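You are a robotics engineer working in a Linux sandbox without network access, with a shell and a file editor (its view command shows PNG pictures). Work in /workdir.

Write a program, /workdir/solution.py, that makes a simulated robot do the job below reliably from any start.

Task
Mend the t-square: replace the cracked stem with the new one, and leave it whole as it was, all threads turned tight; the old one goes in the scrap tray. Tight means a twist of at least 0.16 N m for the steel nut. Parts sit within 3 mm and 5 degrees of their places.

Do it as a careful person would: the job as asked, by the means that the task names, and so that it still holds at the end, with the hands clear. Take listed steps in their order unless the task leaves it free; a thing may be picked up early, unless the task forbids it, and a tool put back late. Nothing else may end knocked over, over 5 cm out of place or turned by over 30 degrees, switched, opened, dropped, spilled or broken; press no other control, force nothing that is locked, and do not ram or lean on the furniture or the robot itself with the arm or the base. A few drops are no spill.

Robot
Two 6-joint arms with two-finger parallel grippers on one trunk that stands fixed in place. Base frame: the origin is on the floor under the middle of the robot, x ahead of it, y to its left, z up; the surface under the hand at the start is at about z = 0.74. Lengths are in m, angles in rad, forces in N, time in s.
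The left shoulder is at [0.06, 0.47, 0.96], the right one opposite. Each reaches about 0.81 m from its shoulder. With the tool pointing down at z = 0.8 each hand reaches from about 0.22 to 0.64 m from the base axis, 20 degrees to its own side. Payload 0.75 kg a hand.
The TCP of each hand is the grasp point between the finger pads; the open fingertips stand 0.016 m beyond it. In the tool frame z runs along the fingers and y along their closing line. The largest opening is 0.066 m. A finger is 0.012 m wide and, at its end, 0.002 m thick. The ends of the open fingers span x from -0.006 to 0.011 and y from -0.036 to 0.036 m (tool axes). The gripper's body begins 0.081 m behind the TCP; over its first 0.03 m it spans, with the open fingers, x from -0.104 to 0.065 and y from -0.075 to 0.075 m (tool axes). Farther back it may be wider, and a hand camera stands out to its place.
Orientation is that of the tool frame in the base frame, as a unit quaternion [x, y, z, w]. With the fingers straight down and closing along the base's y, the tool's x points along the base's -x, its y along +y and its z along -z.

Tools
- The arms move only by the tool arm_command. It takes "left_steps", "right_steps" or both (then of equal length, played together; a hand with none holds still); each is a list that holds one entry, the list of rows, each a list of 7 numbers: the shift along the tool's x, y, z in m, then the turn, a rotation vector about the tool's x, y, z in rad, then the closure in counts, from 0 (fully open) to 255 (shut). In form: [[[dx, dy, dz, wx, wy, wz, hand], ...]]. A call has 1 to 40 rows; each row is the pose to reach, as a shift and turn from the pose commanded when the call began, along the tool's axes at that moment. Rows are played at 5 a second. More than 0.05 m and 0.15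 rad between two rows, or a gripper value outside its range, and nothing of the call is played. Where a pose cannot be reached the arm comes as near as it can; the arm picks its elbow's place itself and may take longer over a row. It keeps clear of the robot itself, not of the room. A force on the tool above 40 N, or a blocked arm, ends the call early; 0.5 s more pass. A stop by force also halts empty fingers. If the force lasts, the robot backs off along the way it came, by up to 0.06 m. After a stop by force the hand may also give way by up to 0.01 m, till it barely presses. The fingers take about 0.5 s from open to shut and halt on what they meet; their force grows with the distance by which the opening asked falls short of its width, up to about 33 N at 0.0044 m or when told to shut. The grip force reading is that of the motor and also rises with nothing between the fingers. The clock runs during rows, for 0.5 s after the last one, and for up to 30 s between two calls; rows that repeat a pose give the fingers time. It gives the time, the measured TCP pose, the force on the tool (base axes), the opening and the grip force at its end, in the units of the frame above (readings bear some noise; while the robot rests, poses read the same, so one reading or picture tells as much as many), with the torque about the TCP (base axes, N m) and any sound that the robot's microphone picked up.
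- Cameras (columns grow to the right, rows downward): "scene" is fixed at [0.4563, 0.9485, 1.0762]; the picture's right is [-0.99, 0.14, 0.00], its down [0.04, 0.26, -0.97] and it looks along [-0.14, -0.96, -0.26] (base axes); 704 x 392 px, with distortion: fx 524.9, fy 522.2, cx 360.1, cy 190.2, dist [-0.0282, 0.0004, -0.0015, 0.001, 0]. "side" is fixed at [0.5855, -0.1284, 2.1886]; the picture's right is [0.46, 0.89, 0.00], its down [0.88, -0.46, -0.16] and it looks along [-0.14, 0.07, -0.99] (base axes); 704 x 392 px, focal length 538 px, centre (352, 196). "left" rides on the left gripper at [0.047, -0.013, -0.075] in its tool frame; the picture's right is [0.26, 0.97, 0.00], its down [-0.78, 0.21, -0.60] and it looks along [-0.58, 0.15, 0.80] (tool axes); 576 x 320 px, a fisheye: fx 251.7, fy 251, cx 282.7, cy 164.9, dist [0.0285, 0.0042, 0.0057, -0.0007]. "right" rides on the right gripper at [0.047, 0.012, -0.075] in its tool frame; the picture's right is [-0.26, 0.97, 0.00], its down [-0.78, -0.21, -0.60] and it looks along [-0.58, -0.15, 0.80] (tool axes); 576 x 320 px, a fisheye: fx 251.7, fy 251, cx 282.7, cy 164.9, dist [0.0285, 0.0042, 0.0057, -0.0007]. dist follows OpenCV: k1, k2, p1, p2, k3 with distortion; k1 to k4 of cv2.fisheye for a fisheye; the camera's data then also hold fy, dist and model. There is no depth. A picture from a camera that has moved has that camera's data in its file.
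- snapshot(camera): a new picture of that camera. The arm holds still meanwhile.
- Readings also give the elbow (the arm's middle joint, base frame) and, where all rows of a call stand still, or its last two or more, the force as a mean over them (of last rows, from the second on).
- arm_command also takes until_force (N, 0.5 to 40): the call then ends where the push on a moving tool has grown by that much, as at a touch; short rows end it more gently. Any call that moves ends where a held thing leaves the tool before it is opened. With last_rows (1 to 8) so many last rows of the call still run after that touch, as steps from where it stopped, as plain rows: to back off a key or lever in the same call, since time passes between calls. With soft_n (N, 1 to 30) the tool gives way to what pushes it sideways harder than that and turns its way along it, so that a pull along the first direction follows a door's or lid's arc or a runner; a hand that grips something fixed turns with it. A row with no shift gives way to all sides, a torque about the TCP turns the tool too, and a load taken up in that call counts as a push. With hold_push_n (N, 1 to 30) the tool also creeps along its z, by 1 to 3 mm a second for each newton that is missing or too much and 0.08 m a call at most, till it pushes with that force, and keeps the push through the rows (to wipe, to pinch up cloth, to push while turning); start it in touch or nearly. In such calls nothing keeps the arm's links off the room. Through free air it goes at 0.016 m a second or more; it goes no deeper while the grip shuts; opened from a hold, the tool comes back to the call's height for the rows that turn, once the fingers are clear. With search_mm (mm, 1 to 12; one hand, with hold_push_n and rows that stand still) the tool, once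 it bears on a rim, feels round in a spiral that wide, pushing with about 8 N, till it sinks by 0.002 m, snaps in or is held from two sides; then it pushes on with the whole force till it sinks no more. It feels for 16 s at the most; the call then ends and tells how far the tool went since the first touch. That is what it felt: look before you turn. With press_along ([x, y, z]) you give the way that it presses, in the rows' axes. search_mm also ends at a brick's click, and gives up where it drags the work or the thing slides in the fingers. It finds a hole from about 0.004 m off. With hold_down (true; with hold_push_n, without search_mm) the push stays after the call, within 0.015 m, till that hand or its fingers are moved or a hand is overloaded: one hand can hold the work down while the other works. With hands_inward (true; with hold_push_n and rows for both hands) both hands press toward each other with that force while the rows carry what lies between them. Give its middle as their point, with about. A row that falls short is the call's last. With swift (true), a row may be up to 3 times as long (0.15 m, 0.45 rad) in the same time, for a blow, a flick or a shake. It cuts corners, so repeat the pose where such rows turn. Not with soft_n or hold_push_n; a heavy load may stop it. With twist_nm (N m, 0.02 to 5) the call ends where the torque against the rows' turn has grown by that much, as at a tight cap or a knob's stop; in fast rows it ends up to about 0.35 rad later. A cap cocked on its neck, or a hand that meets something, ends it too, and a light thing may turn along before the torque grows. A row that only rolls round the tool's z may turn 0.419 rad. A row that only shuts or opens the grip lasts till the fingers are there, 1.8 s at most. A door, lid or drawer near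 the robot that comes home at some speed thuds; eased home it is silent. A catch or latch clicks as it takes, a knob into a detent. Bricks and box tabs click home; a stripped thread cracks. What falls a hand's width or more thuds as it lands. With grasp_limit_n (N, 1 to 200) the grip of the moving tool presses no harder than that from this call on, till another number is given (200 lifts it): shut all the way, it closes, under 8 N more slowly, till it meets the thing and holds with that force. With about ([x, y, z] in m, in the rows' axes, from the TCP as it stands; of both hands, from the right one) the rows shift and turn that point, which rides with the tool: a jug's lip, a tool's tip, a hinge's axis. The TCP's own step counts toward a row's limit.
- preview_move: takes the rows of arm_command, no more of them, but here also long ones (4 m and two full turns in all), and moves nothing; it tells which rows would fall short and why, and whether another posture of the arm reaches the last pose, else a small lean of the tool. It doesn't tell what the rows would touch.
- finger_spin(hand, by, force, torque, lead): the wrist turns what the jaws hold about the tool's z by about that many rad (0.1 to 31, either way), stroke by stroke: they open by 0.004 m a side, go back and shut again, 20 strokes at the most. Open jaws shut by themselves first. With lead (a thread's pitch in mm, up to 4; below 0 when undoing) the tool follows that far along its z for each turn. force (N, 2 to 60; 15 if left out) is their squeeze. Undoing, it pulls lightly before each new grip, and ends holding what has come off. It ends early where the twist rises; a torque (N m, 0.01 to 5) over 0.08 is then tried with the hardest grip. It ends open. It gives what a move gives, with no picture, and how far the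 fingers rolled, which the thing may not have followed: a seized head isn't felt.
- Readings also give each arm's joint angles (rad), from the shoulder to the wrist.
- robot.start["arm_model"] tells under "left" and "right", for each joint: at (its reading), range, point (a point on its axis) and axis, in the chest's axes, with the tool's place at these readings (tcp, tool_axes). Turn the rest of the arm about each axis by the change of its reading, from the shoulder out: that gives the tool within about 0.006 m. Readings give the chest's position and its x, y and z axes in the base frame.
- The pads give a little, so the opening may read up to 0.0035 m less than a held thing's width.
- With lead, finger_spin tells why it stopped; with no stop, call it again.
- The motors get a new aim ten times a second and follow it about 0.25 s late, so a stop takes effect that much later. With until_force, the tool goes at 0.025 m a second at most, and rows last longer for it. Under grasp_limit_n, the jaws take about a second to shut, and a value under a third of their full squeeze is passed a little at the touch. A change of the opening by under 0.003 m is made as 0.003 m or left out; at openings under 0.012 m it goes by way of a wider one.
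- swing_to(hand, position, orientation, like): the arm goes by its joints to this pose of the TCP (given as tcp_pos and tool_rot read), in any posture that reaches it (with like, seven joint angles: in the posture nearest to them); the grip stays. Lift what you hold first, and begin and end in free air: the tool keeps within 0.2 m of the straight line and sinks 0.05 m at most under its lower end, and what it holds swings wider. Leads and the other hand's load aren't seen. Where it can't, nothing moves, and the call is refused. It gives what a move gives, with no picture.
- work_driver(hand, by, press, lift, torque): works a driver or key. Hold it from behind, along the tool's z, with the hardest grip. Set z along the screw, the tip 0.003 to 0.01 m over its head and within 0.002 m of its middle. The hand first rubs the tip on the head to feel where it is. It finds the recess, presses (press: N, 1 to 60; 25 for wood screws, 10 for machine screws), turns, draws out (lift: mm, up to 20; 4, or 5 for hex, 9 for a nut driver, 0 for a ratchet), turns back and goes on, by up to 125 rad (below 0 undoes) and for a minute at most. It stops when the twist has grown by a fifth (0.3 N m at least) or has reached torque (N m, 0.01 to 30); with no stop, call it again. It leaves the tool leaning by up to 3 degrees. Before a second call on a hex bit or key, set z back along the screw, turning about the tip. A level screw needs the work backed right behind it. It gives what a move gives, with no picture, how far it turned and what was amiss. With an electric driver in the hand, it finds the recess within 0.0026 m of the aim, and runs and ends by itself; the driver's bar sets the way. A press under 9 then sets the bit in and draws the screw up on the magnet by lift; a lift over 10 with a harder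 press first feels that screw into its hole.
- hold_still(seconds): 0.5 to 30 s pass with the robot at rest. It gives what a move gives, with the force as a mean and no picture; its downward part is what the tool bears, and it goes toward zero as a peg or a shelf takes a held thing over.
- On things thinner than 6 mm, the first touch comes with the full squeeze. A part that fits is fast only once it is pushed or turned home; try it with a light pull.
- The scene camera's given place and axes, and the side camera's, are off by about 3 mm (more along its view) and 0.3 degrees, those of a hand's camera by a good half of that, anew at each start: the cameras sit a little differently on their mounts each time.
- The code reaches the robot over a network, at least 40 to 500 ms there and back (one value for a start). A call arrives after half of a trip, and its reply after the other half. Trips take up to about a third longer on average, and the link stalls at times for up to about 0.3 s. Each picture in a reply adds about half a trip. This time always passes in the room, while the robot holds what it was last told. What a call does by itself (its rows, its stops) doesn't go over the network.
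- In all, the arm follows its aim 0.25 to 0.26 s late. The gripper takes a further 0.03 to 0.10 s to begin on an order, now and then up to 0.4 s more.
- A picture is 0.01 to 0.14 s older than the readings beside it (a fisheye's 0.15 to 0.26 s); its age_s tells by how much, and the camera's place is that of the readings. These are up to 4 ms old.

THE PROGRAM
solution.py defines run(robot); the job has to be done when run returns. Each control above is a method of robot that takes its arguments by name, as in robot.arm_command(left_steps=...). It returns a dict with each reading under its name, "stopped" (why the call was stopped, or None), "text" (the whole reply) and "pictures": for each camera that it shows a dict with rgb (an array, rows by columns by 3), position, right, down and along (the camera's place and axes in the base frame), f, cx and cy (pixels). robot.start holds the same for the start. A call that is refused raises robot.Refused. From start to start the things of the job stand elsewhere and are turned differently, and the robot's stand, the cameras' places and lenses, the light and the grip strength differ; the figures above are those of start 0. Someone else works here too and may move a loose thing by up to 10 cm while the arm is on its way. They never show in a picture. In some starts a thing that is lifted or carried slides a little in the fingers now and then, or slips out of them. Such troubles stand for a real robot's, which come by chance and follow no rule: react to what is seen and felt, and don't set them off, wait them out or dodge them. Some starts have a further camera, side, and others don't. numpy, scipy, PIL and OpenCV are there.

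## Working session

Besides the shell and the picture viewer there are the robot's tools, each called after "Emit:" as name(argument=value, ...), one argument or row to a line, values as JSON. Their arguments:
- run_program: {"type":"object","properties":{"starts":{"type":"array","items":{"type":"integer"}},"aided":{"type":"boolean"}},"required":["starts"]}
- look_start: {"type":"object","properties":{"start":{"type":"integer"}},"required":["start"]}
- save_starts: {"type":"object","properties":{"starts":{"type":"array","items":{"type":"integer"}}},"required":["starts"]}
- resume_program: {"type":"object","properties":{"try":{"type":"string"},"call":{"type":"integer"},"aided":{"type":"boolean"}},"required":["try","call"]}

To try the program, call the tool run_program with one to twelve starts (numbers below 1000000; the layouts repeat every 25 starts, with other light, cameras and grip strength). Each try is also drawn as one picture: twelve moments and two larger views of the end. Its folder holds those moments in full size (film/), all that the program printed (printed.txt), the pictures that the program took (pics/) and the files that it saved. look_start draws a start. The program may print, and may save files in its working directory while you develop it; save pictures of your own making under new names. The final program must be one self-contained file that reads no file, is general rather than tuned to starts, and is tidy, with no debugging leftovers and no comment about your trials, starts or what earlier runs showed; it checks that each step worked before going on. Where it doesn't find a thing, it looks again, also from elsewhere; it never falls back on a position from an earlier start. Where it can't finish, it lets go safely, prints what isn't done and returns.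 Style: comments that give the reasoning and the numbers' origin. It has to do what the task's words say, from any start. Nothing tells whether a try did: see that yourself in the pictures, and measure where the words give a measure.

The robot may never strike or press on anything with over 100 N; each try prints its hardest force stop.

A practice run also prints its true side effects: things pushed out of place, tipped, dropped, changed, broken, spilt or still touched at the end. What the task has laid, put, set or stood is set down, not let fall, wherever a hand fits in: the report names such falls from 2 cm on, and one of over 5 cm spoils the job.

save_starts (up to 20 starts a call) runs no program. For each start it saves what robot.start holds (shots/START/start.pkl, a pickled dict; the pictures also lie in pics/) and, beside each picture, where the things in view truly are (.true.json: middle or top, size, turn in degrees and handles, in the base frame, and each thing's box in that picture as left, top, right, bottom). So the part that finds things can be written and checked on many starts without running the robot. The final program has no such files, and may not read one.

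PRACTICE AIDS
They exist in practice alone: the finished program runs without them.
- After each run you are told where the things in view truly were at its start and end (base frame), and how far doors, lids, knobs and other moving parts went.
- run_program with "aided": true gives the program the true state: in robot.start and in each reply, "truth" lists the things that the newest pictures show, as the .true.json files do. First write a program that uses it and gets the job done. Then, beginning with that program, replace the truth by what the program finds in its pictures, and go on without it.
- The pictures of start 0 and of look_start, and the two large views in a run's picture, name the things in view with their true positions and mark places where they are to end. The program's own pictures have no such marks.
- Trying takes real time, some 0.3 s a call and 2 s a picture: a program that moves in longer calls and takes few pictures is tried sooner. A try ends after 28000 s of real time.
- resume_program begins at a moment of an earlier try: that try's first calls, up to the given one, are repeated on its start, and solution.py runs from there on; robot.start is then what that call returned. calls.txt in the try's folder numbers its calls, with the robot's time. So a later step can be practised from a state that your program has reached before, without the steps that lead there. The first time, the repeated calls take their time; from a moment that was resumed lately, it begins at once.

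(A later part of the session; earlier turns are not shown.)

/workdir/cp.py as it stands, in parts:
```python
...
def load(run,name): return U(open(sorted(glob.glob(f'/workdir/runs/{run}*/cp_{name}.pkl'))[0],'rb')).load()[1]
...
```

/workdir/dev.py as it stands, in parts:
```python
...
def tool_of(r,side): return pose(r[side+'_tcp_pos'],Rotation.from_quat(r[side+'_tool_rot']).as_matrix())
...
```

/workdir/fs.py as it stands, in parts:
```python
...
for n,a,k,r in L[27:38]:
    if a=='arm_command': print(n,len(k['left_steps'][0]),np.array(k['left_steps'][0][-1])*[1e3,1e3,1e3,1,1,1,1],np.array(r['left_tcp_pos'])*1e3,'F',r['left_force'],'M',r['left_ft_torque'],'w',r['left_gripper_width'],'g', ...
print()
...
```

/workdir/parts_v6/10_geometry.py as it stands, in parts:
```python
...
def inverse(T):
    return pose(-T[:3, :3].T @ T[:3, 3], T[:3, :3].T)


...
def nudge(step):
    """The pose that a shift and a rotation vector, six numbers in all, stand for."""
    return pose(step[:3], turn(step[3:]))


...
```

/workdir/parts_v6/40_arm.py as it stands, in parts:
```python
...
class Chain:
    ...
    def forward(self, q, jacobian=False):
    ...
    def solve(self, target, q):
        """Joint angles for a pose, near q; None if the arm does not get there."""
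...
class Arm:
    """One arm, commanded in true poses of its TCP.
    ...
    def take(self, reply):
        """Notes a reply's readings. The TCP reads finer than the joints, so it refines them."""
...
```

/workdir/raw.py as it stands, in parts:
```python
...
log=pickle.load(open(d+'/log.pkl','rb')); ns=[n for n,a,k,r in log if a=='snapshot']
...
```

```bash
cd /workdir && python3 fs.py | cut -c1-260
```

```text
28 2 [-2.2 -1.5  3.9  0.  -0.   0.  88.9] [513.2 153.8 797.8] F [-4.4, 3.8, 0.3] M [-0.06, -0.07, -0.01] w 0.043 g 0.0 j -2.896 [('walnut', [0.543, 0.175, 0.772], -55.0, 0)]
29 2 [  3.5   0.6 -10.5  -0.    0.   -0.   88.9] [513.6 153.8 798.4] F [1.5, -1.6, -0.9] M [0.08, 0.08, 0.0] w 0.043 g 0.0 j -2.896 [('walnut', [0.543, 0.175, 0.772], -55.0, 0)]
30 2 [ 0.3  0.  -1.1 -0.   0.   0.  88.9] [513.7 153.7 798.6] F [-0.1, 0.7, -0.4] M [0.03, -0.03, 0.01] w 0.043 g 0.0 j -2.896 [('walnut', [0.543, 0.175, 0.772], -55.0, 0)]
31 2 [ 0.8  0.1 -0.  -0.   0.  -0.  88.9] [515.3 153.6 799.4] F [1.5, -2.2, -0.1] M [0.04, 0.06, -0.02] w 0.043 g 0.0 j -2.892 [('walnut', [0.543, 0.175, 0.772], -55.0, 0)]
32 3 [  3.    1.5   5.   -0.    0.    0.  255. ] [517.1 152.1 801.4] F [-7.6, 6.2, 0.4] M [-0.03, 0.03, 0.07] w 0.0218 g 28.1 j -2.887 [('walnut', [0.543, 0.175, 0.773], -55.0, 0)]
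33 15 [  0.    0.    0.    0.    0.   -5.8 255. ] [522.2 143.7 806.6] F [1.3, -0.9, 0.0] M [0.07, 0.09, -0.03] w 0.0 g 14.9 j 2.904 [('walnut', [0.544, 0.175, 0.776], -55.0, 12)]
34 3 [  0.    0.    0.    0.    0.    0.  139.1] [521.5 143.7 806.8] F [-3.0, 1.2, 0.0] M [-0.07, -0.07, -0.01] w 0.03 g 0.1 j 2.904 [('walnut', [0.544, 0.175, 0.776], -55.0, 11)]
35 4 [  5.5  -1.6 -29.8   0.    0.   -0.  139.1] [522.  144.1 822. ] F [1.0, -1.1, -2.6] M [-0.07, -0.06, -0.02] w 0.03 g 0.1 j 2.904 [('walnut', [0.544, 0.175, 0.776], -55.0, 11)]
36 28 [-14.7  -0.4  -2.4  -0.1   0.    2.8 139.1] [513.2 153.4 827. ] F [7.4, -4.9, -0.5] M [0.06, 0.1, -0.01] w 0.03 g 0.0 j 0.105 [('walnut', [0.544, 0.175, 0.776], -55.0, 11)]
37 3 [  3.9   0.5  14.7   0.    0.    0.1 139.1] [513.  153.7 826.9] F [-1.5, 0.7, -0.2] M [0.03, 0.06, 0.0] w 0.03 g 0.1 j -0.002 [('walnut', [0.544, 0.175, 0.776], -55.0, 11)]
38 3 [-3.6 -0.7 -8.8  0.  -0.   0.  88.9] [513.3 153.4 827.1] F [1.6, -0.9, -0.7] M [0.07, 0.11, 0.02] w 0.043 g 0.0 j -0.002 [('walnut', [0.544, 0.175, 0.776], -55.0, 11)]

028_start113 shut [ 0.8 -0.8  0.8] stroke [ 1.2 -0.5  0.6] Fz -0.6 0.7 g 33.6 w 0.0221 all dz 0.0..1.3
028_start114 shut [0.5 0.1 0.3] stroke [ 0.5 -0.2  0.5] Fz -0.8 1.6 g 29.7 w 0.022 all dz -1.7..1.1
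028_start115 shut [ 0.5 -0.1 -0.1] stroke [0.6 0.3 0.6] Fz 1.9 7.4 g 21.8 w 0.022 all dz -0.5..1.1
028_start117 shut [0.3 0.3 0. ] stroke [ 0.5 -1.   0.8] Fz -0.6 1.3 g 23.9 w 0.022 all dz 0.1..1.1
028_start118 shut [ 0.1 -1.   0. ] stroke [ 0.  -0.5  0.3] Fz 1.5 3.9 g 31.4 w 0.0215 all dz 0.3..1.0
028_start119 shut [0.6 0.  0. ] stroke [-0.2 -0.8  0.1] Fz 6.6 1.6 g 31.1 w 0.0218 all dz 0.1..0.6
029_start101 shut [ 0.3 -0.3  0. ] stroke [ 0.2 -0.2  0.3] Fz 1.5 8.5 g 32.5 w 0.0215 all dz 0.3..0.8
029_start106 shut [ 0.2 -1.1 -0.4] stroke [ 0.9 -1.6  0.2] Fz -0.4 2.7 g 25.1 w 0.0221 all dz -0.1..0.7
029_start120 shut [ 0.   0.3 -0.2] stroke [0.  0.1 0.4] Fz 5.7 0.4 g 33.1 w 0.022 all dz -1.6..0.8
029_start121 shut [ 1.1 -1.1 -0.3] stroke [ 0.3 -0.3  0.5] Fz 7.7 5.3 g 29.7 w 0.0217 all dz 0.1..0.5
029_start122 shut [ 0.7 -1.3  1.1] stroke [ 0.7 -0.5  0.6] Fz 0.1 2.3 g 25.4 w 0.0216 all dz 0.1..1.1
029_start123 shut [ 0.2 -0.3  0.2] stroke [-0.2 -0.2  0.1] Fz 2.3 6.0 g 24.4 w 0.0221 all dz 0.1..1.1
029_start124 shut [ 0.5 -0.5 -0.3] stroke [-0.5 -1.2  0.5] Fz 0.5 1.6 g 27.6 w 0.0219 all dz 0.0..0.9
029_start138 shut [ 0.6 -1.2  0.6] stroke [ 0.4 -0.2  0.1] Fz -0.9 8.7 g 33.0 w 0.022 all dz 0.0..2.0
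029_start142 shut [ 0.3 -0.8  0. ] stroke [0.  0.1 0.3] Fz 3.6 4.8 g 32.5 w 0.022 all dz -0.4..0.8
029_start143 shut [ 0.6 -0.4  1.7] stroke [ 0.3  0.  -0.6] Fz 0.6 5.4 g 32.3 w 0.0216 all dz -0.6..1.0
030_start13 shut [ 0.4 -0.1 -0.1] stroke [-0.2 -0.2  0.5] Fz 0.5 1.6 g 33.1 w 0.0221 all dz -0.4..0.8
030_start19 shut [ 2.4 -1.3  1.6] stroke [ 0.1 -0.8  0.2] Fz 0.6 4.8 g 33.0 w 0.0216 all dz -0.3..1.1
030_start20 shut [ 0.6 -0.7  0. ] stroke [0.3 0.1 0.3] Fz 3.2 6.0 g 32.9 w 0.022 all dz 0.2..2.8
030_start22 shut [ 0.7 -0.6  0.1] stroke [ 0.2 -0.3  0.5] Fz -0.4 1.7 g 32.5 w 0.0218 all dz 0.3..0.9
031_start13 shut [ 0.7 -0.1 -0.1] stroke [ 0.5 -0.1  0.3] Fz 0.1 5.1 g 32.8 w 0.0221 all dz -0.3..1.7
031_start14 shut [ 0.5 -0.6  0.8] stroke [ 0.6 -0.9  0.7] Fz 1.1 2.7 g 28.1 w 0.0221 all dz 0.4..1.2
031_start21 shut [0.1 0.4 0. ] stroke [ 0.2 -0.3  0. ] Fz 1.8 6.2 g 20.5 w 0.022 all dz 0.0..0.8
031_start22 shut [ 0.4 -0.2  0. ] stroke [0.2 0.  0.3] Fz 0.0 6.9 g 33.1 w 0.0218 all dz 0.3..1.1
031_start23 shut [-0.5  0.4  0.1] stroke [0.9 0.2 0.2] Fz -0.1 9.4 g 33.2 w 0.022 all dz 0.2..1.0
031_start24 shut [-0.5  0.3 -0.1] stroke [ 0.5 -0.7  0.6] Fz 0.7 0.9 g 31.0 w 0.0218 all dz -1.5..1.6
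032_start14 shut [ 1.8 -1.5  2. ] stroke [ 5.1 -8.4  5.2] Fz 0.4 0.0 g 28.1 w 0.0218 all dz 0.0..5.2
032_start16 shut [-0.1  0.3 -0.1] stroke [ 0.3 -0.1  0.6] Fz 1.5 5.4 g 32.5 w 0.0221 all dz 0.4..1.2
032_start17 shut [ 0.4  0.5 -0.2] stroke [ 0.7 -0.9  0.8] Fz 4.9 3.9 g 28.3 w 0.022 all dz 0.4..0.8
032_start18 shut [ 0.1 -0.1  0. ] stroke [ 0.3 -0.3  0.6] Fz 0.9 9.1 g 32.3 w 0.0217 all dz 0.3..1.0
```

```bash
cd /workdir && python3 - <<'E'
import pickle,numpy as np
np.set_printoptions(precision=1,suppress=True,linewidth=220)
L=pickle.load(open('runs/032_start14/log.pkl','rb'))
for n,a,k,r in L[20:35]:
    if a=='arm_command':
        R=np.array(k['left_steps'][0]); print(n,len(R),R[-1]*[1e3,1e3,1e3,1e3,1e3,1e3,1],np.array(r['left_joint angles'])*1e3,np.array(r['left_tcp_pos'])*1e3,r['left_force'])
E
```

```text
Traceback (most recent call last):
  File "<stdin>", line 6, in <module>
KeyError: 'left_steps'
```

```bash
cd /workdir && python3 - <<'E'
import pickle,numpy as np
np.set_printoptions(precision=1,suppress=True,linewidth=220)
L=pickle.load(open('runs/032_start14/log.pkl','rb'))
for n,a,k,r in L[20:35]:
    if a=='arm_command' and 'left_steps' in k:
        R=np.array(k['left_steps'][0]); print(n,len(R),R[-1]*[1e3,1e3,1e3,1e3,1e3,1e3,1],np.array(r['left_joint angles'])*1e3,np.array(r['left_tcp_pos'])*1e3,r['left_force'])
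print(np.array(L[31][2]['left_steps'][0])*[1e3,1e3,1e3,1e3,1e3,1e3,1])
E
```

```text
22 11 [-173.5  126.4  156.3  -14.    11.7  153.     0. ] [ 609.  843.    0. 1042.    0. 1230.    9.] [514.8 152.9 823.1] [-1.4, 1.8, 0.1]
23 3 [ -3.3  -0.5  -7.1   0.1 -15.8   0.9  88.9] [ 609.  843.    0. 1030.    2. 1236.    2.] [516.5 151.5 825.8] [-4.6, 4.0, -0.1]
24 8 [   0.     0.     0.     0.     0.  2902.    88.9] [  609.   845.     0.  1030.     0.  1230. -2890.] [517.3 150.8 825.8] [1.2, -1.0, 0.0]
26 4 [-4.4 -0.9 27.2  1.5 -7.9 -5.  88.9] [  609.   866.     0.  1063.     0.  1169. -2896.] [516.4 151.  804.7] [-0.2, -0.8, 1.5]
28 2 [ -2.2  -1.5   3.9   7.9 -12.    0.7  88.9] [  609.   878.     0.  1061.    -2.  1183. -2896.] [513.2 153.8 797.8] [-4.4, 3.8, 0.3]
29 2 [  3.5   0.6 -10.5  -4.1  20.2  -0.3  88.9] [  609.   878.     0.  1059.    -3.  1185. -2896.] [513.6 153.8 798.4] [1.5, -1.6, -0.9]
30 2 [ 0.3  0.  -1.1 -0.1  2.   0.1 88.9] [  609.   878.     0.  1059.    -3.  1185. -2896.] [513.7 153.7 798.6] [-0.1, 0.7, -0.4]
31 2 [ 0.8  0.1 -0.  -0.4  3.8 -0.5 88.9] [  609.   878.     0.  1056.    -9.  1182. -2892.] [515.3 153.6 799.4] [1.5, -2.2, -0.1]
32 3 [  3.    1.5   5.   -1.3   5.    1.1 255. ] [  611.   878.     0.  1051.    -9.  1178. -2887.] [517.1 152.1 801.4] [-7.6, 6.2, 0.4]
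33 15 [    0.     0.     0.     0.     0. -5800.   255.] [ 616.  876.    0. 1037.   -3. 1155. 2904.] [522.2 143.7 806.6] [1.3, -0.9, 0.0]
34 3 [  0.    0.    0.    0.    0.    0.  139.1] [ 616.  876.    0. 1037.   -3. 1159. 2904.] [521.5 143.7 806.8] [-3.0, 1.2, 0.0]
35 4 [  5.5  -1.6 -29.8   4.2  16.9  -0.4 139.1] [ 616.  859.    0. 1016.   -5. 1203. 2904.] [522.  144.1 822. ] [1.0, -1.1, -2.6]
[[  3.1   1.5   2.   -1.3   5.    1.1  88.9]
 [  3.1   1.5   2.   -1.3   5.    1.1 255. ]
 [  3.    1.5   5.   -1.3   5.    1.1 255. ]]
```

```bash
cd /workdir && cat raw.py; ls runs/032_start14/pics | head -20; python3 - <<'E'
import pickle,numpy as np
L=pickle.load(open('runs/032_start14/log.pkl','rb'))
for i in (26,31,32,34,39):
    n,a,k,r=L[i]
    print(n,[(t['name'][:8],t.get('centre'),t.get('yaw'),t.get('tilt')) for t in r.get('truth',[]) if 'centre' in t and t['name'][:3] not in('spa','scr','new')])
E
```

```text
from dev import *
d=sorted(glob.glob(f'/workdir/runs/{sys.argv[1]}*'))[0]; s=float(sys.argv[2])
log=pickle.load(open(d+'/log.pkl','rb')); ns=[n for n,a,k,r in log if a=='snapshot']
pics=sorted(p for p in glob.glob(d+'/pics/*.png') if not p.split('/')[-1].startswith('000'))
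ims=[]
for n in map(int,sys.argv[3:]):
    k=int(np.argmin(np.abs(np.array(ns)-n))); ims.append(label(cv2.resize(gam(cv2.imread(pics[k])[...,::-1],.7),None,fx=s,fy=s,interpolation=cv2.INTER_CUBIC),ns[k]))
cv2.imwrite('v/a.png',tile(ims,3 if s<=1 else 2))
000_left.json
000_left.png
000_right.json
000_right.png
000_scene.json
000_scene.png
000_side.json
000_side.png
005_left.json
005_left.png
007_left.json
007_left.png
010_left.json
010_left.png
012_left.json
012_left.png
015_right.json
015_right.png
018_right.json
018_right.png
27 [('setting ', [0.623, 0.06, 0.754], -55.0, 0), ('walnut s', [0.543, 0.175, 0.772], -55.0, 0), ('clamp st', [0.543, 0.175, 0.777], -55.0, 0), ('steel nu', [0.517, 0.157, 0.787], -55.0, 0), ('steel nu', [0.569, 0.193, 0.787], -55.0, 0), ('cracked ', [0.62, 0.065, 0.771], -55.0, 0)]
32 [('setting ', [0.623, 0.06, 0.754], -55.0, 0), ('walnut s', [0.543, 0.175, 0.773], -55.0, 0), ('clamp st', [0.543, 0.175, 0.777], -55.0, 0), ('steel nu', [0.517, 0.157, 0.787], -55.0, 0), ('steel nu', [0.57, 0.193, 0.787], -55.0, 0), ('cracked ', [0.62, 0.065, 0.771], -55.0, 0)]
33 [('setting ', [0.626, 0.058, 0.754], -55.0, 0), ('walnut s', [0.544, 0.175, 0.776], -55.0, 12), ('clamp st', [0.543, 0.176, 0.78], -55.0, 12), ('steel nu', [0.516, 0.16, 0.791], -176.0, 12), ('steel nu', [0.568, 0.196, 0.79], -55.0, 12), ('cracked ', [0.619, 0.068, 0.801], -55.0, 12)]
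35 [('setting ', [0.626, 0.058, 0.754], -55.0, 0), ('walnut s', [0.544, 0.175, 0.776], -55.0, 11), ('clamp st', [0.543, 0.176, 0.78], -55.0, 11), ('steel nu', [0.516, 0.16, 0.791], -176.0, 11), ('steel nu', [0.568, 0.196, 0.79], -55.0, 11), ('cracked ', [0.619, 0.067, 0.8], -55.0, 11)]
40 [('setting ', [0.626, 0.058, 0.754], -55.0, 0), ('walnut s', [0.544, 0.175, 0.776], -55.0, 11), ('clamp st', [0.543, 0.176, 0.78], -55.0, 11), ('steel nu', [0.516, 0.16, 0.791], -176.0, 11), ('steel nu', [0.568, 0.196, 0.79], -55.0, 11), ('cracked ', [0.619, 0.067, 0.8], -55.0, 11)]
```

```bash
cd /workdir && python3 raw.py 032_start14 1 27 40 46 48 60 68
```

```text
(no output)
```

View /workdir/v/a.png

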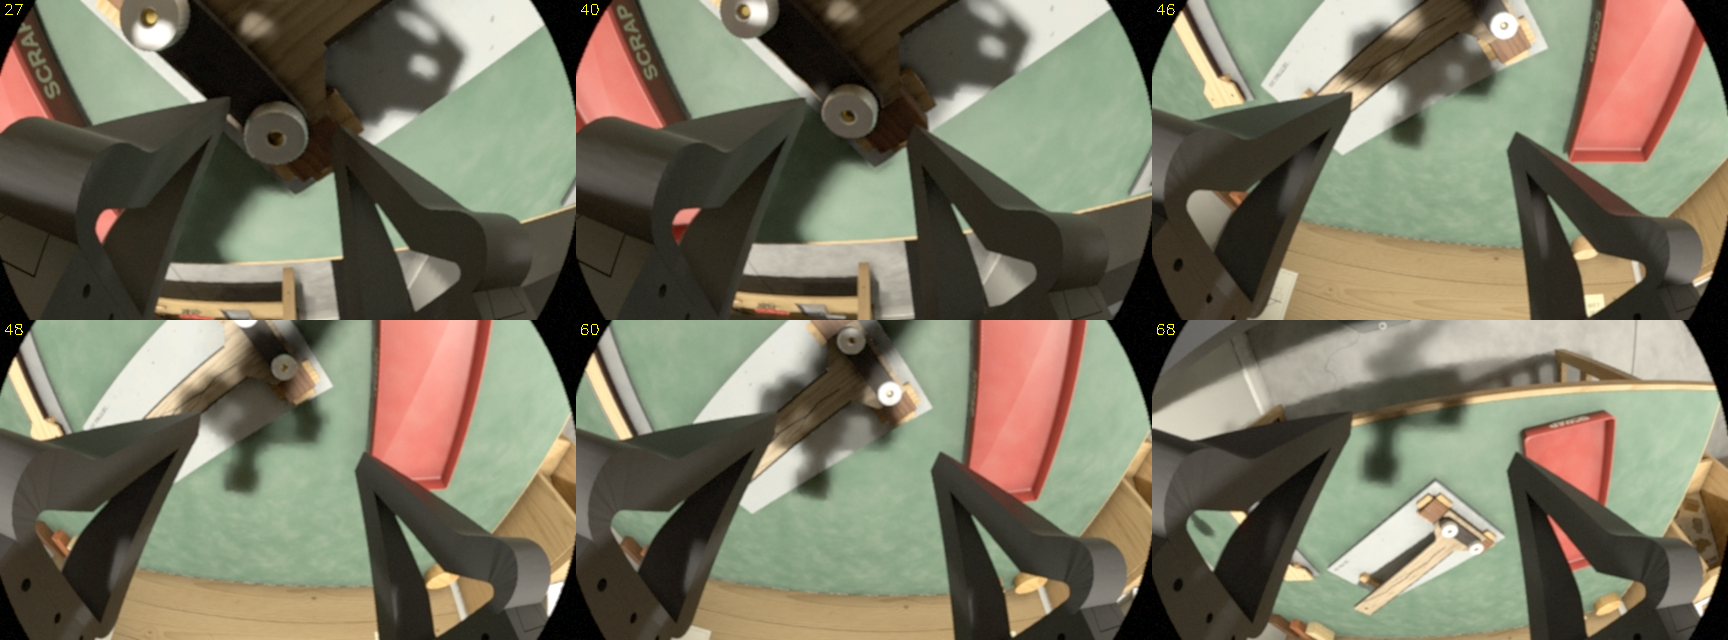

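```bash
cd /workdir && cat cp.py replay.py | head -60; cat dev.py | head -30
```

```text
from dev import *
import io
class U(pickle.Unpickler):
    def persistent_load(s,k): return None if k=='SPY' else globals()[k]
def load(run,name): return U(open(sorted(glob.glob(f'/workdir/runs/{run}*/cp_{name}.pkl'))[0],'rb')).load()[1]
if __name__=='__main__':
    j=load(sys.argv[1],sys.argv[2])
    for a in (j.left,j.right): print(a.side,'play',a.play*1e3,'sag',a.sag*1e3,a.chain.low/DEG,a.chain.high/DEG)
    cv2.imwrite('v/a.png',(j.bare[::-1,::-1]*255).astype(np.uint8))
"""Replays a run's own solution.py offline on its recorded replies and saves every Bench.match call."""
import sys,glob,pickle,json,os,io,time,numpy as np,cv2
class Refused(Exception): pass
class End(BaseException): pass
class Robot:
    Refused=Refused
    def __init__(s,d):
        s.d=d; st=int(d.split('start')[-1]); s.log=pickle.load(open(d+'/log.pkl','rb')); s.k=0
        f=d+'/start.pkl'
        s.start=pickle.load(open(f if os.path.exists(f) else f'/workdir/shots/{st}/start.pkl','rb'))
        s.pics=sorted(p for p in glob.glob(d+'/pics/*.png') if not os.path.basename(p).startswith('000')); s.p=0; s.worst=0
    def __getattr__(s,name):
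        def call(**kw):
            if s.k>=len(s.log): raise End('log ends')
            n,a,k,r=s.log[s.k]; s.k+=1
            if a!=name: raise End(f'diverged at {n}: {name} for {a}')
            r=dict(r)
            if name=='snapshot':
                f=s.pics[s.p]; s.p+=1
                assert kw['camera'] in f,(f,kw,n)
                r['pictures']={kw['camera']:dict(json.load(open(f[:-3]+'json')),rgb=cv2.imread(f)[...,::-1].copy())}; s.file=f
            return r
        return call
if __name__=='__main__':
  for run in sys.argv[1:]:
    d=os.path.abspath(sorted(glob.glob(f'/workdir/runs/{run}*'))[0])
    os.makedirs('/tmp/rp',exist_ok=True); os.chdir('/tmp/rp')
    if os.path.exists('notes.txt'): os.remove('notes.txt')
    g={'__name__':'sol'}; exec(compile(open(d+'/solution.py').read(),'sol','exec'),g)
    R=Robot(d); M=[]; old=g['Bench'].match
    def members(shape):
        for k,v in g.items():
            if v is shape and k.isupper(): return k
        return shape.members
    oi=g['Group'].__init__
    def gi(self,m): oi(self,m); self.members=[(members(s),T) for s,T in m]
    g['Group'].__init__=gi
    def match(self,view,shape,T,cov,without):
        f=old(self,view,shape,T,cov,without)
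        M.append(dict(n=R.k,file=R.file,name=without[0].name,by=sys._getframe(1).f_code.co_name+'<'+sys._getframe(2).f_code.co_name,shape=members(shape),T=T,cov=cov,others=[(members(s),P) for s,P in self.scenery(view,without)],hidden=np.packbits(view.hidden>0),out=f.T,support=f.support,count=f.count))
        return f
    g['Bench'].match=match; g['checkpoint']=lambda *a:None; g['keep']=lambda *a:None
    g['SPY']=g['Spy'](R); np.set_printoptions(precision=2,suppress=True,linewidth=200); t=time.time()
    try: g['Job'](g['SPY']).work()
    except End as e: print('END',e)
    print(run,R.k,len(R.log),len(M),'%.0fs'%(time.time()-t))
    pickle.dump(M,open(d+'/matches.pkl','wb'))
import glob,pickle,json,sys,time
def load_parts(upto='99'):
    g=globals()
    for f in sorted(glob.glob('/workdir/parts/*.py')):
        if f.split('/')[-1][:2]<=upto: exec(compile(open(f).read(),f,'exec'),g)
load_parts()
np.set_printoptions(precision=2,suppress=True,linewidth=200)
def tool_of(r,side): return pose(r[side+'_tcp_pos'],Rotation.from_quat(r[side+'_tool_rot']).as_matrix())
def gam(rgb,g=0.6): return np.ascontiguousarray((255*(np.asarray(rgb)[...,::-1]/255.)**g).astype(np.uint8))
def tile(ims,cols):
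    h=max(i.shape[0] for i in ims); w=max(i.shape[1] for i in ims)
    M=np.zeros(((len(ims)+cols-1)//cols*h,cols*w,3),np.uint8)
    for k,i in enumerate(ims): M[k//cols*h:k//cols*h+i.shape[0],k%cols*w:k%cols*w+i.shape[1]]=i
    return M
def start_truth(s):
    th={}
    for f in glob.glob(f'/workdir/shots/{s}/pics/*.true.json'):
        for t in json.load(open(f))['things']:
            if 'centre' in t: th[t['name']]=t
    return th
def rectify(V,T,z,x0,x1,y0,y1,s=5,g=0.5,grid=10):
    X,Y=np.meshgrid(np.arange(x0,x1,1/s),np.arange(y1,y0,-1/s))
    P=np.stack([X,Y,np.full_like(X,z)],-1)*MM
    im=gam(V.sample(V.rgb,V.project(apply(T,P))),g)
    for x in range(int(np.ceil(x0/grid))*grid,x1,grid):
        for y in range(int(np.ceil(y0/grid))*grid,y1,grid):
            cv2.circle(im,(int((x-x0)*s),int((y1-y)*s)),1,(255,255,0),-1)
        if x%20==0: cv2.putText(im,str(x),(int((x-x0)*s)-8,12),0,.4,(255,0,255))
    for y in range(int(np.ceil(y0/grid))*grid,y1,grid):
        if y%20==0: cv2.putText(im,str(y),(0,int((y1-y)*s)+4),0,.4,(255,0,255))
```

```bash
cd /workdir && cat > cmds.py <<'E'
"""Prints, call by call, command minus joints (mrad) of the left arm, replayed from the rows."""
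from dev import *
def replay(run):
    d=sorted(glob.glob(f'/workdir/runs/{run}*'))[0]
    L=pickle.load(open(d+'/log.pkl','rb')); st=pickle.load(open(d+'/start.pkl','rb'))
    class R: start=st
    arm=Arm(R,'left'); out=[]
    for n,a,k,r in L:
        if a=='arm_command' and 'left_steps' in k:
            rows=np.array(k['left_steps'][0]); T0=arm.chain.forward(arm.command); c=arm.command.copy()
            if not np.abs(rows[:,:5]).any(): c[5]+=rows[-1,5]*arm.chain.roll_sense
            else:
                for row in rows: c=arm.chain.solve(T0@nudge(row[:6]),c)
            arm.take(r); arm.command=c
            out.append((n,rows,c.copy(),arm.q.copy(),r))
            if r['stopped']: break
    return out
if __name__=='__main__':
    np.set_printoptions(precision=1,suppress=True,linewidth=220)
    for n,rows,c,q,r in replay(sys.argv[1]):
        if int(sys.argv[2])<=n<=int(sys.argv[3]): print(n,len(rows),'q',q*1e3,'c-q',(c-q)*1e3,'F',r['left_force'],r['left_ft_torque'],r['left_gripper_width'])
E
python3 cmds.py 032_start14 15 34; echo; python3 cmds.py 031_start14 15 40
```

```text
17 6 q [ 431.4 -333.6 2216.4    3.3 1213.1  222. ] c-q [ 5.  -6.6  4.7 -8.   3.7  3.8] F [2.8, -2.5, 0.1] [-0.09, -0.09, -0.02] 0.0659
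19 11 q [ 972.5  216.9 1582.6   -6.8 1306.2  520. ] c-q [-1.6  7.9 -8.9  4.2  0.8  0.5] F [-3.0, 3.9, -0.1] [-0.04, -0.09, -0.01] 0.0659
22 11 q [ 608.8  842.4 1041.8   -0.1 1230.1    9. ] c-q [-0.4  7.5 -1.7 -2.7 -0.3 -3.6] F [-1.4, 1.8, 0.1] [0.13, 0.06, 0.01] 0.0659
23 3 q [ 608.5  843.6 1030.     1.8 1235.7    2. ] c-q [ 0.8 -3.4  3.9 -4.6 -6.   3.4] F [-4.6, 4.0, -0.1] [-0.02, -0.1, 0.01] 0.043
24 8 q [  609.1   844.1  1029.6     0.   1230.  -2890. ] c-q [ 0.2 -3.8  4.4 -2.8 -0.3 -6.6] F [1.2, -1.0, 0.0] [0.06, 0.04, -0.06] 0.043
26 4 q [  609.7   865.3  1062.9     0.2  1169.2 -2896. ] c-q [-0.4  6.3  6.7 -2.6  1.6  4.4] F [-0.2, -0.8, 1.5] [0.11, 0.08, -0.05] 0.043
28 2 q [  609.5   878.5  1061.1    -1.8  1182.9 -2896. ] c-q [-0.2  0.3  8.5 -5.6 -5.7  5.8] F [-4.4, 3.8, 0.3] [-0.06, -0.07, -0.01] 0.043
29 2 q [  609.5   878.5  1058.9    -2.8  1184.7 -2896. ] c-q [ -0.2 -18.7  10.7  -5.8  -9.    6.4] F [1.5, -1.6, -0.9] [0.08, 0.08, 0.0] 0.043
30 2 q [  609.5   878.3  1058.7    -2.8  1184.6 -2896. ] c-q [ -0.2 -20.4  10.9  -6.2  -8.9   6.4] F [-0.1, 0.7, -0.4] [0.03, -0.03, 0.01] 0.043
31 2 q [  609.9   878.3  1055.9    -8.7  1181.8 -2892. ] c-q [ -0.6 -20.4  13.7  -0.9 -10.    3.2] F [1.5, -2.2, -0.1] [0.04, 0.06, -0.02] 0.043
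32 3 q [  610.5   877.3  1051.     -9.2  1178.3 -2887. ] c-q [ -0.1  -2.3   2.7  -0.5 -12.8  -1.8] F [-7.6, 6.2, 0.4] [-0.03, 0.03, 0.07] 0.0218
33 15 q [ 615.6  875.7 1037.2   -3.1 1155.3 2904. ] c-q [-5.1 -0.7 16.5 -6.5 10.2  7.2] F [1.3, -0.9, 0.0] [0.07, 0.09, -0.03] 0.0

17 6 q [ 432.2 -338.4 2228.9   -0.6 1195.5  223. ] c-q [ 4.4 -4.4  4.4 -8.9  6.   5.4] F [2.8, -2.5, 0.1] [-0.09, -0.09, -0.02] 0.0659
19 11 q [ 973.1  217.  1590.2  -12.4 1289.7  518. ] c-q [ -2.6  10.4 -11.9   6.5   6.7  -0.5] F [-3.0, 3.9, -0.1] [-0.04, -0.12, -0.02] 0.0659
22 11 q [ 607.1  851.3 1033.2    2.  1239.5    2. ] c-q [ 0.2  1.1  5.  -3.4 -6.5  1.7] F [-4.8, 2.9, 1.3] [-0.02, -0.03, 0.0] 0.0659
23 3 q [ 607.   850.6 1030.4    2.  1237.1    2. ] c-q [ 0.9 -6.9 -0.5 -3.4 -4.1  1.7] F [-2.2, 0.5, -0.1] [0.0, 0.09, 0.01] 0.043
24 8 q [  608.4   850.4  1025.1     2.8  1231.9 -2892. ] c-q [-0.5 -6.7  4.7 -4.2  1.1 -6.3] F [0.3, 0.6, 0.0] [-0.03, 0.03, 0.0] 0.043
26 4 q [  608.5   861.4  1064.8     2.8  1173.1 -2896. ] c-q [-0.6  4.  12.1 -4.7 -5.8  6.8] F [1.0, -1.0, 1.7] [0.05, 0.07, -0.01] 0.043
28 2 q [  608.    867.7  1070.4    -3.3  1169.  -2885. ] c-q [-0.2  6.   6.6 -2.3  0.4 -3.2] F [0.0, -0.2, 2.3] [0.0, 0.02, -0.01] 0.043
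29 2 q [  608.7   873.3  1070.     -2.1  1172.9 -2894. ] c-q [-0.8  0.4  7.  -1.  -5.6 -0.1] F [-5.0, 3.0, 1.3] [0.03, -0.05, 0.01] 0.043
30 2 q [  608.7   872.6  1070.1    -2.1  1166.2 -2894. ] c-q [ -0.8 -17.4   6.9  -2.   -0.6   0.5] F [2.8, -2.3, -1.1] [-0.02, -0.04, 0.03] 0.043
31 3 q [  608.5   873.1  1066.2    -0.2  1168.1 -2894. ] c-q [ 1.1 -2.5  5.7 -4.  -8.8  0.6] F [-1.2, 1.1, 1.1] [0.11, 0.1, 0.01] 0.0221
32 15 q [ 609.1  873.2 1063.7    0.  1166.6 2897. ] c-q [ 0.4 -2.5  8.2 -4.2 -7.3  9.6] F [0.0, 0.9, 2.7] [0.15, 0.12, -0.02] 0.0214
33 3 q [ 609.3  872.9 1061.2   -1.9 1166.3 2902. ] c-q [ 0.7 -6.2  2.6 -2.2 -7.   4.6] F [-3.2, 3.1, -1.4] [-0.05, -0.01, 0.0] 0.0435
34 15 q [  609.3   873.   1058.8    -2.9  1158.9 -2890. ] c-q [ 0.6 -6.3  5.  -1.2  0.4 -5.4] F [2.0, -2.0, 0.2] [0.1, 0.08, -0.02] 0.0435
36 2 q [  609.7   873.   1057.7    -1.8  1184.7 -2892. ] c-q [ 0.2 -6.4  6.1 -3.6 -6.1  2.7] F [-4.0, 2.4, 0.0] [-0.05, -0.09, -0.04] 0.0435
37 3 q [  610.    872.7  1057.9    -3.3  1182.1 -2890. ] c-q [ 0.6 -1.8  1.8 -2.  -9.9  0.7] F [-1.8, 2.0, 5.9] [0.08, 0.24, 0.01] 0.0216
38 15 q [ 608.9  874.8 1052.    -3.  1188.6 2901. ] c-q [  1.6  -3.9   7.8  -2.3 -16.4   9.7] F [-4.4, 3.0, 6.0] [-0.02, 0.17, -0.01] 0.0216
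39 3 q [ 609.3  873.8 1047.3   -2.9 1182.3 2911. ] c-q [  0.4  -5.5   4.8  -2.4 -10.1  -0.3] F [-2.6, 2.1, 0.0] [0.07, 0.1, 0.02] 0.0426
40 15 q [  609.3   874.3  1044.9    -1.9  1174.8 -2892. ] c-q [ 0.5 -6.1  7.1 -3.4 -2.6 -8.3] F [0.3, 0.1, -1.5] [-0.08, -0.02, -0.01] 0.0426
```

```bash
cd /workdir && cat > fs2.py <<'E'
from dev import *
rows=[]
for d in sorted(glob.glob('runs/02[5-9]_*')+glob.glob('runs/03[0-9]_*')):
    try: L=[e for e in pickle.load(open(d+'/log.pkl','rb')) if e[1]=='arm_command' and 'left_steps' in e[2]]
    except Exception: continue
    for i,(n,a,k,r) in enumerate(L):
        R=np.array(k['left_steps'][0])
        if abs(abs(R[-1,5])-5.8)<1e-6 and R[-1,6]==255:
            T=[tool_of(L[j][3],'left') for j in (i-2,i-1,i)]
            shut=(inverse(T[0])@T[1])[:3,3]*1e3; st=(T[2]-T[1])[:3,3]*1e3
            rows.append((*shut,np.hypot(*st[:2]),st[2],R[-1,5],L[i-1][3]['left_force'][2],r['left_force'][2]))
A=np.array(rows); print(len(A))
for k,nm in enumerate(['shut x','shut y','shut z(down)','stroke xy','stroke up','ang','Fz0','Fz1']):
    for s in (-1,1): print(nm,s,np.percentile(A[np.sign(A[:,5])==s,k],[0,1,5,25,50,75,95,99,100]))
E
python3 fs2.py
```

```text
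680
shut x -1 [-2.1  -1.65 -1.15 -0.28  0.05  0.43  1.22  1.88  3.03]
shut x 1 [-2.69 -1.57 -0.87 -0.19  0.12  0.45  1.01  1.84  1.93]
shut y -1 [-2.11 -1.11 -0.65 -0.26  0.04  0.37  0.98  1.4   6.53]
shut y 1 [-1.08 -0.96 -0.3   0.09  0.43  0.88  1.79  2.22  2.3 ]
shut z(down) -1 [-4.37 -2.42 -1.31 -0.25 -0.08  0.04  0.32  0.89  2.15]
shut z(down) 1 [-1.99 -1.47 -0.48 -0.16 -0.    0.1   0.39  1.17  2.38]
stroke xy -1 [0.   0.1  0.1  0.3  0.5  0.71 1.15 1.78 9.83]
stroke xy 1 [0.   0.07 0.11 0.35 0.54 0.8  1.19 1.85 2.11]
stroke up -1 [-1.7  -0.69  0.    0.3   0.5   0.7   1.1   1.7   5.2 ]
stroke up 1 [-2.1  -1.57 -1.   -0.7  -0.4  -0.18  0.36  0.8   2.9 ]
ang -1 [-5.8 -5.8 -5.8 -5.8 -5.8 -5.8 -5.8 -5.8 -5.8]
ang 1 [5.8 5.8 5.8 5.8 5.8 5.8 5.8 5.8 5.8]
Fz0 -1 [-1.2  -0.99 -0.7   0.    0.7   2.    5.24  6.78  8.4 ]
Fz0 1 [-1.5  -1.1  -0.5   0.    0.7   2.23  5.8   6.7   7.4 ]
Fz1 -1 [-1.1  -0.69 -0.1   1.6   3.7   5.43  7.7   9.1  11.3 ]
Fz1 1 [-2.   -1.13 -0.77 -0.23  0.1   0.5   1.8   2.67  3.2 ]
```

```bash
cd /workdir && grep -n "SETBACK\|DROP\|drop" runs/032_start17/notes.txt | cut -c1-200 | head -30; cat drops.py
```

```text
62:[80] DROP first nut [  1.38 -29.58  66.  ] [-0.51  3.17  0.65]
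63:[80] SETBACK dropped on purpose
79:[101] SETBACK the setting jig is not where it was
82:[104] SETBACK the left arm did not get there (stopped in row 3 (left hand): the force on the tool passed its limit at 40 N (the readings are from after the stop); the commanded pose is now the meas
87:[107] SETBACK the left arm did not get there (stopped in row 3 (left hand): the force on the tool passed its limit at 44 N (the readings are from after the stop); the commanded pose is now the meas
92:[110] SETBACK the left arm did not get there (stopped in row 4 (left hand): the force on the tool passed its limit at 49 N (the readings are from after the stop); the commanded pose is now the meas
97:[113] SETBACK the left arm did not get there (stopped in row 4 (left hand): the force on the tool passed its limit at 50 N (the readings are from after the stop); the commanded pose is now the meas
102:[116] SETBACK the left arm did not get there (stopped in row 4 (left hand): the force on the tool passed its limit at 47 N (the readings are from after the stop); the commanded pose is now the mea
107:[119] SETBACK the left arm did not get there (stopped in row 3 (left hand): the force on the tool passed its limit at 47 N (the readings are from after the stop); the commanded pose is now the mea
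112:[122] SETBACK the left arm did not get there (stopped in row 3 (left hand): the force on the tool passed its limit at 50 N (the readings are from after the stop); the commanded pose is now the mea
117:[125] SETBACK the left arm did not get there (stopped in row 4 (left hand): the force on the tool passed its limit at 46 N (the readings are from after the stop); the commanded pose is now the mea
122:[128] SETBACK the left arm did not get there (stopped in row 4 (left hand): the force on the tool passed its limit at 52 N (the readings are from after the stop); the commanded pose is now the mea
127:[131] SETBACK the left arm did not get there (stopped in row 3 (left hand): the force on the tool passed its limit at 49 N (the readings are from after the stop); the commanded pose is now the mea
132:[134] SETBACK the left arm did not get there (stopped in row 3 (left hand): the force on the tool passed its limit at 42 N (the readings are from after the stop); the commanded pose is now the mea
137:[137] SETBACK the left arm did not get there (stopped in row 4 (left hand): the force on the tool passed its limit at 47 N (the readings are from after the stop); the commanded pose is now the mea
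141:[139] SETBACK the left arm did not get there (stopped in row 4 (left hand): the force on the tool passed its limit at 47 N (the readings are from after the stop); the commanded pose is now the mea
146:[142] SETBACK the left arm did not get there (stopped in row 3 (left hand): the force on the tool passed its limit at 48 N (the readings are from after the stop); the commanded pose is now the mea
151:[145] SETBACK the left arm did not get there (stopped in row 4 (left hand): the force on the tool passed its limit at 47 N (the readings are from after the stop); the commanded pose is now the mea
156:[148] SETBACK the left arm did not get there (stopped in row 4 (left hand): the force on the tool passed its limit at 50 N (the readings are from after the stop); the commanded pose is now the mea
161:[151] SETBACK the left arm did not get there (stopped in row 4 (left hand): the force on the tool passed its limit at 49 N (the readings are from after the stop); the commanded pose is now the mea
166:[154] SETBACK the left arm did not get there (stopped in row 4 (left hand): the force on the tool passed its limit at 50 N (the readings are from after the stop); the commanded pose is now the mea
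171:[157] SETBACK the left arm did not get there (stopped in row 3 (left hand): the force on the tool passed its limit at 47 N (the readings are from after the stop); the commanded pose is now the mea
176:[160] SETBACK the left arm did not get there (stopped in row 3 (left hand): the force on the tool passed its limit at 46 N (the readings are from after the stop); the commanded pose is now the mea
181:[163] SETBACK the left arm did not get there (stopped in row 3 (left hand): the force on the tool passed its limit at 44 N (the readings are from after the stop); the commanded pose is now the mea
186:[166] SETBACK the left arm did not get there (stopped in row 4 (left hand): the force on the tool passed its limit at 51 N (the readings are from after the stop); the commanded pose is now the mea
191:[169] SETBACK the left arm did not get there (stopped in row 3 (left hand): the force on the tool passed its limit at 45 N (the readings are from after the stop); the commanded pose is now the mea
196:[172] SETBACK the left arm did not get there (stopped in row 4 (left hand): the force on the tool passed its limit at 52 N (the readings are from after the stop); the commanded pose is now the mea
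202:[175] SETBACK the left arm did not get there (stopped in row 4 (left hand): the force on the tool passed its limit at 46 N (the readings are from after the stop); the commanded pose is now the mea
207:[178] SETBACK the left arm did not get there (stopped in row 3 (left hand): the force on the tool passed its limit at 48 N (the readings are from after the stop); the commanded pose is now the mea
211:[180] SETBACK the left arm did not get there (stopped in row 4 (left hand): the force on the tool passed its limit at 50 N (the readings are from after the stop); the commanded pose is now the mea


# ======== drop tests
RNG=None
COUNT={"first nut":3,"second nut":3,"clamp strip":3,"cracked stem":0,"new stem":0}
_lift=Job.lift
def lift(self,arm,part):
    global RNG
    if RNG is None: RNG=np.random.default_rng(int(abs(SPY.start['left_tcp_pos'][0])*1e4)+int(abs(SPY.start['right_tcp_pos'][1])*1e7)+SEED)
    _lift(self,arm,part)
    if COUNT.get(part.name,0)<=0 or arm is not self.left or -part.place[2,2]<np.cos(26*DEG): return
    COUNT[part.name]-=1
    big=part.shape is STEM
    for _ in range(200):
        r=RNG.choice([0.003,0.012,0.035]) if not big else RNG.choice([0.002,0.01])
        tilt=RNG.normal(0,1,3)*np.array([1,1,.7])*DEG*(RNG.choice([3,15]) if not big else 2)
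        T=self.where(self.jig)@pose(np.r_[part.home[:2,3]+RNG.normal(0,r,2),0.066],turn(tilt))
        if part in self.nuts: T=T@flat_pose(0,0,0,yaw_of(self.where(part))-yaw_of(T))
        low=apply(T,part.shape.points)[:,2].min()
        T=raised(T,max(0,MAT+0.06-low))
        if arm.reaches(T@inverse(part.place),0.005) and T[0,3]>0.34 and (T@inverse(part.place))[2,2]<-np.cos(30*DEG): break
    arm.go(T@inverse(part.place))
    arm.jaws(part.width+0.02); arm.jaws(0)
    note('DROP',part.name,(inverse(self.where(self.jig))@T)[:3,3]*1e3,tilt/DEG)
    raise Setback('dropped on purpose')
Job.lift=lift
Job.TRIES=14
_regain=Job.regain
def regain(self,item):
    _regain(self,item)
    if item in self.parts:
        T=inverse(self.where(self.jig))@self.where(item); top=item.shape.points[:,2].max()
        note('REGAIN',item.name,apply(T,(0.134*(item.shape is STEM),0,top/2))*1e3,'yaw %.0f tilt %.0f'%(yaw_of(T)/DEG,tilt_of(T)/DEG),'flat',item.flat,'studs',item.on_studs,'TRUE',rel(item))
Job.regain=regain
def rel(item):
    J=TRUTH.get('setting jig')
    if not J: return
    Tj=flat_pose(*J['centre'][:2],MAT,J['yaw']*DEG)@pose((-0.14,0,0))
    return [(apply(inverse(Tj),t['centre'])*1e3,round(t['yaw']-J['yaw']),t['tilt']) for t in SPY.seen if 'centre' in t and (t['name']==item.name or 'nut' in item.name and 'nut' in t['name'])]
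TRUTH={}
_snap=Job.snap
def snap(self,arm):
    v=_snap(self,arm); TRUTH.update({t['name']:t for t in SPY.seen if 'centre' in t}); return v
Job.snap=snap
_steps=Job.steps
Job.steps=lambda self:_steps(self)[:4]
SEED=1
```

```bash
cd /workdir && sed -n 60,86p runs/032_start17/notes.txt | cut -c1-260; python3 - <<'E'
import pickle,numpy as np
np.set_printoptions(precision=1,suppress=True,linewidth=220)
L=pickle.load(open('runs/032_start17/log.pkl','rb'))
for n,a,k,r in L[92:106]:
    if a=='arm_command': print(n,np.array(k['left_steps'][0][-1])*[1e3,1e3,1e3,1,1,1,1],np.array(r['left_tcp_pos'])*1e3,r['left_force'],r['left_gripper_width'],[(t['name'][:6],t['centre'],t['tilt']) for t in r.get('truth',[]) if t['name'][:3] in('wal','ste','set') and 'centre' in t])
E
python3 raw.py 032_start17 1 90 93 96 101 105 108
```

```text
[77] look setting jig 0.89 e0.90 178/205  [ 0.46 -0.19  0.1 ] [ 0.27 -0.17  0.21] off [ 0.97  1.34 -2.42 -3.16  2.48 -4.02]
[77] see first nut 0.93 0.93 0.07 e0.92 37 [ 0.08  0.05 -0.59] [ 0.18 -0.27  0.  ]
[80] DROP first nut [  1.38 -29.58  66.  ] [-0.51  3.17  0.65]
[80] SETBACK dropped on purpose
[85] look setting jig 0.83 e0.75 402/495  [-0.91 -0.77 -1.15] [-0.06 -0.49  0.09] off [ 0.78  1.02 -1.61 -2.72  1.7  -4.3 ]
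[85] look scrap tray 0.07 e0.39 2/30  [0. 0. 0.] [0. 0. 0.] off [ 0.78  1.02 -1.61 -2.72  1.7  -4.3 ]
[85] look spare stem board 0.00 e0.00 0/0  [0. 0. 0.] [0. 0. 0.] off [ 0.78  1.02 -1.61 -2.72  1.7  -4.3 ]
[85] spot first nut [ 0.  2. 46.] yaw -0 tilt 180 0.94 0.94 w0.94 n49 ev132 gap -1 -1 m43 BELIEVED
[87] look setting jig 0.82 e0.77 302/379  [ 0.78 -0.15  0.91] [ 0.22 -0.15 -0.04] off [ 0.88  0.75 -1.32 -2.76  1.42 -4.14]
[87] look scrap tray 0.67 e0.84 85/133 WIDE [-2.27 -2.7   1.26] [-0.28 -0.29 -0.36] off [ 0.86  0.9  -1.86 -2.82  2.19 -4.32]
[87] look spare stem board 0.00 e0.00 0/0  [0. 0. 0.] [0. 0. 0.] off [ 0.86  0.9  -1.86 -2.82  2.19 -4.32]
[87] spot first nut [-1.  1. 48.] yaw -0 tilt 180 0.86 0.86 w0.85 n60 ev157 gap 1 1 m40 BELIEVED
[87] REGAIN first nut [ 0.95  2.12 47.24] yaw 80 tilt 180 flat True studs False TRUE [(array([ 0.91,  0.15, 32.  ]), 0, 0), (array([ 1.09,  1.14, 47.  ]), 219, 180), (array([ 0.39, 31.73, 47.  ]), 0, 0)]
[90] look setting jig 0.80 e0.75 327/409  [ 3.05  2.49 -0.  ] [0.2  0.13 0.48] off [ 0.82  0.54 -1.2  -2.76  1.65 -3.72]
[90] see first nut 0.75 0.75 0.25 e0.74 56 [-4.7  -3.07  1.12] [0.01 0.01 0.  ]
[92] look setting jig 0.78 e0.72 267/321  [-0.51 -0.15 -0.37] [-0.2   0.17 -0.03] off [ 0.78  0.57 -1.11 -2.78  1.79 -3.7 ]
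[92] see first nut 0.76 0.76 0.24 e0.75 55 [-0.33 -0.27  0.79] [ 0.01  0.   -0.  ]
[98] at first nut t=229.6 tcp [ 8.4 -0.2  1.1] tilt [-28.9   0.7] j6 0.52 w 0.0382 F [10.2, -4.4, -2.7] Mz -0.07 g 0.0  
[101] look setting jig 0.20 e0.21 58/292  [0. 0. 0.] [0. 0. 0.] off [ 0.78  0.57 -1.11 -2.78  1.79 -3.7 ]
[101] SETBACK the setting jig is not where it was
[104] TEXT arm_command stops so far: 1, the hardest at 40 N
[104] TEXT arm_command stopped in row 3 (left hand): the force on the tool passed its limit at 40 N (the readings are from after the stop); the commanded pose is now the measured one
[104] SETBACK the left arm did not get there (stopped in row 3 (left hand): the force on the tool passed its limit at 40 N (the readings are from after the stop); the commanded pose is now the measured one)
[105] TEXT arm_command stops so far: 1, the hardest at 40 N
[106] TEXT arm_command stops so far: 1, the hardest at 40 N
[107] TEXT arm_command stops so far: 2, the hardest at 44 N
[107] TEXT arm_command stopped in row 3 (left hand): the force on the tool passed its limit at 44 N (the readings are from after the stop); the commanded pose is now the measured one
93 [  2.3  -3.4 -14.5   0.   -0.    0.  108.2] [490.1 211.8 795.7] [-2.7, 1.7, -0.5] 0.0382 [('settin', [0.505, 0.077, 0.754], 0), ('walnut', [0.481, 0.214, 0.772], 0), ('steel ', [0.482, 0.214, 0.787], 180), ('steel ', [0.512, 0.22, 0.787], 0)]
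94 [ -2.8   3.9  16.1  -0.    0.   -0.  108.2] [489.4 212.2 792.9] [-2.2, 1.4, 1.4] 0.0382 [('settin', [0.505, 0.077, 0.754], 0), ('walnut', [0.481, 0.214, 0.772], 0), ('steel ', [0.482, 0.214, 0.787], 180), ('steel ', [0.512, 0.22, 0.787], 0)]
95 [ -0.7  -0.4  -0.    0.   -0.    0.  108.2] [488.1 212.7 790. ] [-5.7, 2.7, 1.5] 0.0382 [('settin', [0.505, 0.077, 0.754], 0), ('walnut', [0.481, 0.214, 0.772], 0), ('steel ', [0.482, 0.214, 0.787], 180), ('steel ', [0.512, 0.22, 0.787], 0)]
96 [  3.9  -2.2 -13.4   0.   -0.    0.  108.2] [488.3 212.7 789.7] [1.9, -1.7, -2.1] 0.0382 [('settin', [0.505, 0.077, 0.754], 0), ('walnut', [0.481, 0.214, 0.772], 0), ('steel ', [0.482, 0.214, 0.787], 180), ('steel ', [0.512, 0.22, 0.787], 0)]
97 [  0.1  -0.6  -2.    0.   -0.    0.  108.2] [489.1 212.3 791.7] [10.2, -4.2, -2.7] 0.0382 [('settin', [0.505, 0.077, 0.754], 0), ('walnut', [0.481, 0.214, 0.772], 0), ('steel ', [0.482, 0.214, 0.787], 180), ('steel ', [0.512, 0.22, 0.787], 0)]
98 [ -1.2  -0.6  -0.    0.   -0.    0.  108.2] [489.7 211.9 791.2] [10.2, -4.4, -2.7] 0.0382 [('settin', [0.505, 0.077, 0.754], 0), ('walnut', [0.481, 0.214, 0.772], 0), ('steel ', [0.482, 0.214, 0.787], 180), ('steel ', [0.512, 0.22, 0.787], 0)]
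99 [ -2.6   0.3   4.5  -0.    0.   -0.  255. ] [491.5 213.1 794. ] [-11.6, 5.5, -3.2] 0.0241 [('settin', [0.505, 0.077, 0.754], 0), ('walnut', [0.481, 0.215, 0.775], 2), ('steel ', [0.482, 0.215, 0.79], 178), ('steel ', [0.513, 0.22, 0.789], 2)]
100 [ 13.6  -3.4 -31.8   0.   -0.    0.  255. ] [494.8 215.5 803.8] [10.4, -3.8, -10.4] 0.0234 [('settin', [0.505, 0.077, 0.754], 0), ('walnut', [0.483, 0.217, 0.785], 10), ('steel ', [0.486, 0.217, 0.8], 170), ('steel ', [0.517, 0.221, 0.795], 10)]
102 [ -7.4   6.5  15.6  -0.    0.   -0.  255. ] [495.6 216.  806.8] [0.5, -1.7, -3.9] 0.0234 [('settin', [0.505, 0.077, 0.754], 0), ('walnut', [0.484, 0.217, 0.788], 12), ('steel ', [0.487, 0.217, 0.802], 168), ('steel ', [0.518, 0.222, 0.796], 12)]
103 [ 14.9  -2.6 -31.4   0.   -0.    0.  255. ] [496.4 218.7 816.5] [18.1, -8.4, -13.3] 0.023 [('settin', [0.503, 0.077, 0.754], 0), ('walnut', [0.484, 0.219, 0.795], 18), ('steel ', [0.489, 0.22, 0.809], 162), ('steel ', [0.519, 0.224, 0.799], 18)]
104 [136.1 -52.3 -93.4  -0.1  -0.5   0.4 255. ] [488.2 215.7 813.8] [-11.9, 5.8, 1.1] 0.023 [('settin', [0.503, 0.077, 0.754], 0), ('walnut', [0.483, 0.218, 0.796], 14), ('steel ', [0.488, 0.218, 0.81], 166), ('steel ', [0.518, 0.221, 0.802], 14)]
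105 [  0.   0.   0.   0.   0.   0. 255.] [488.4 215.6 813.8] [-5.6, 1.5, 1.7] 0.023 [('settin', [0.503, 0.077, 0.754], 0), ('walnut', [0.483, 0.218, 0.795], 14), ('steel ', [0.488, 0.218, 0.81], 166), ('steel ', [0.518, 0.221, 0.802], 14)]
106 [ 88.   -6.1 104.4   0.   -1.3  -0.3 255. ] [369.9 192.8 788.5] [-9.3, 8.8, 29.3] 0.023 [('settin', [0.503, 0.077, 0.754], 0), ('walnut', [0.394, 0.192, 0.78], 18), ('steel ', [0.373, 0.185, 0.789], 162), ('steel ', [0.419, 0.2, 0.804], 18)]
```

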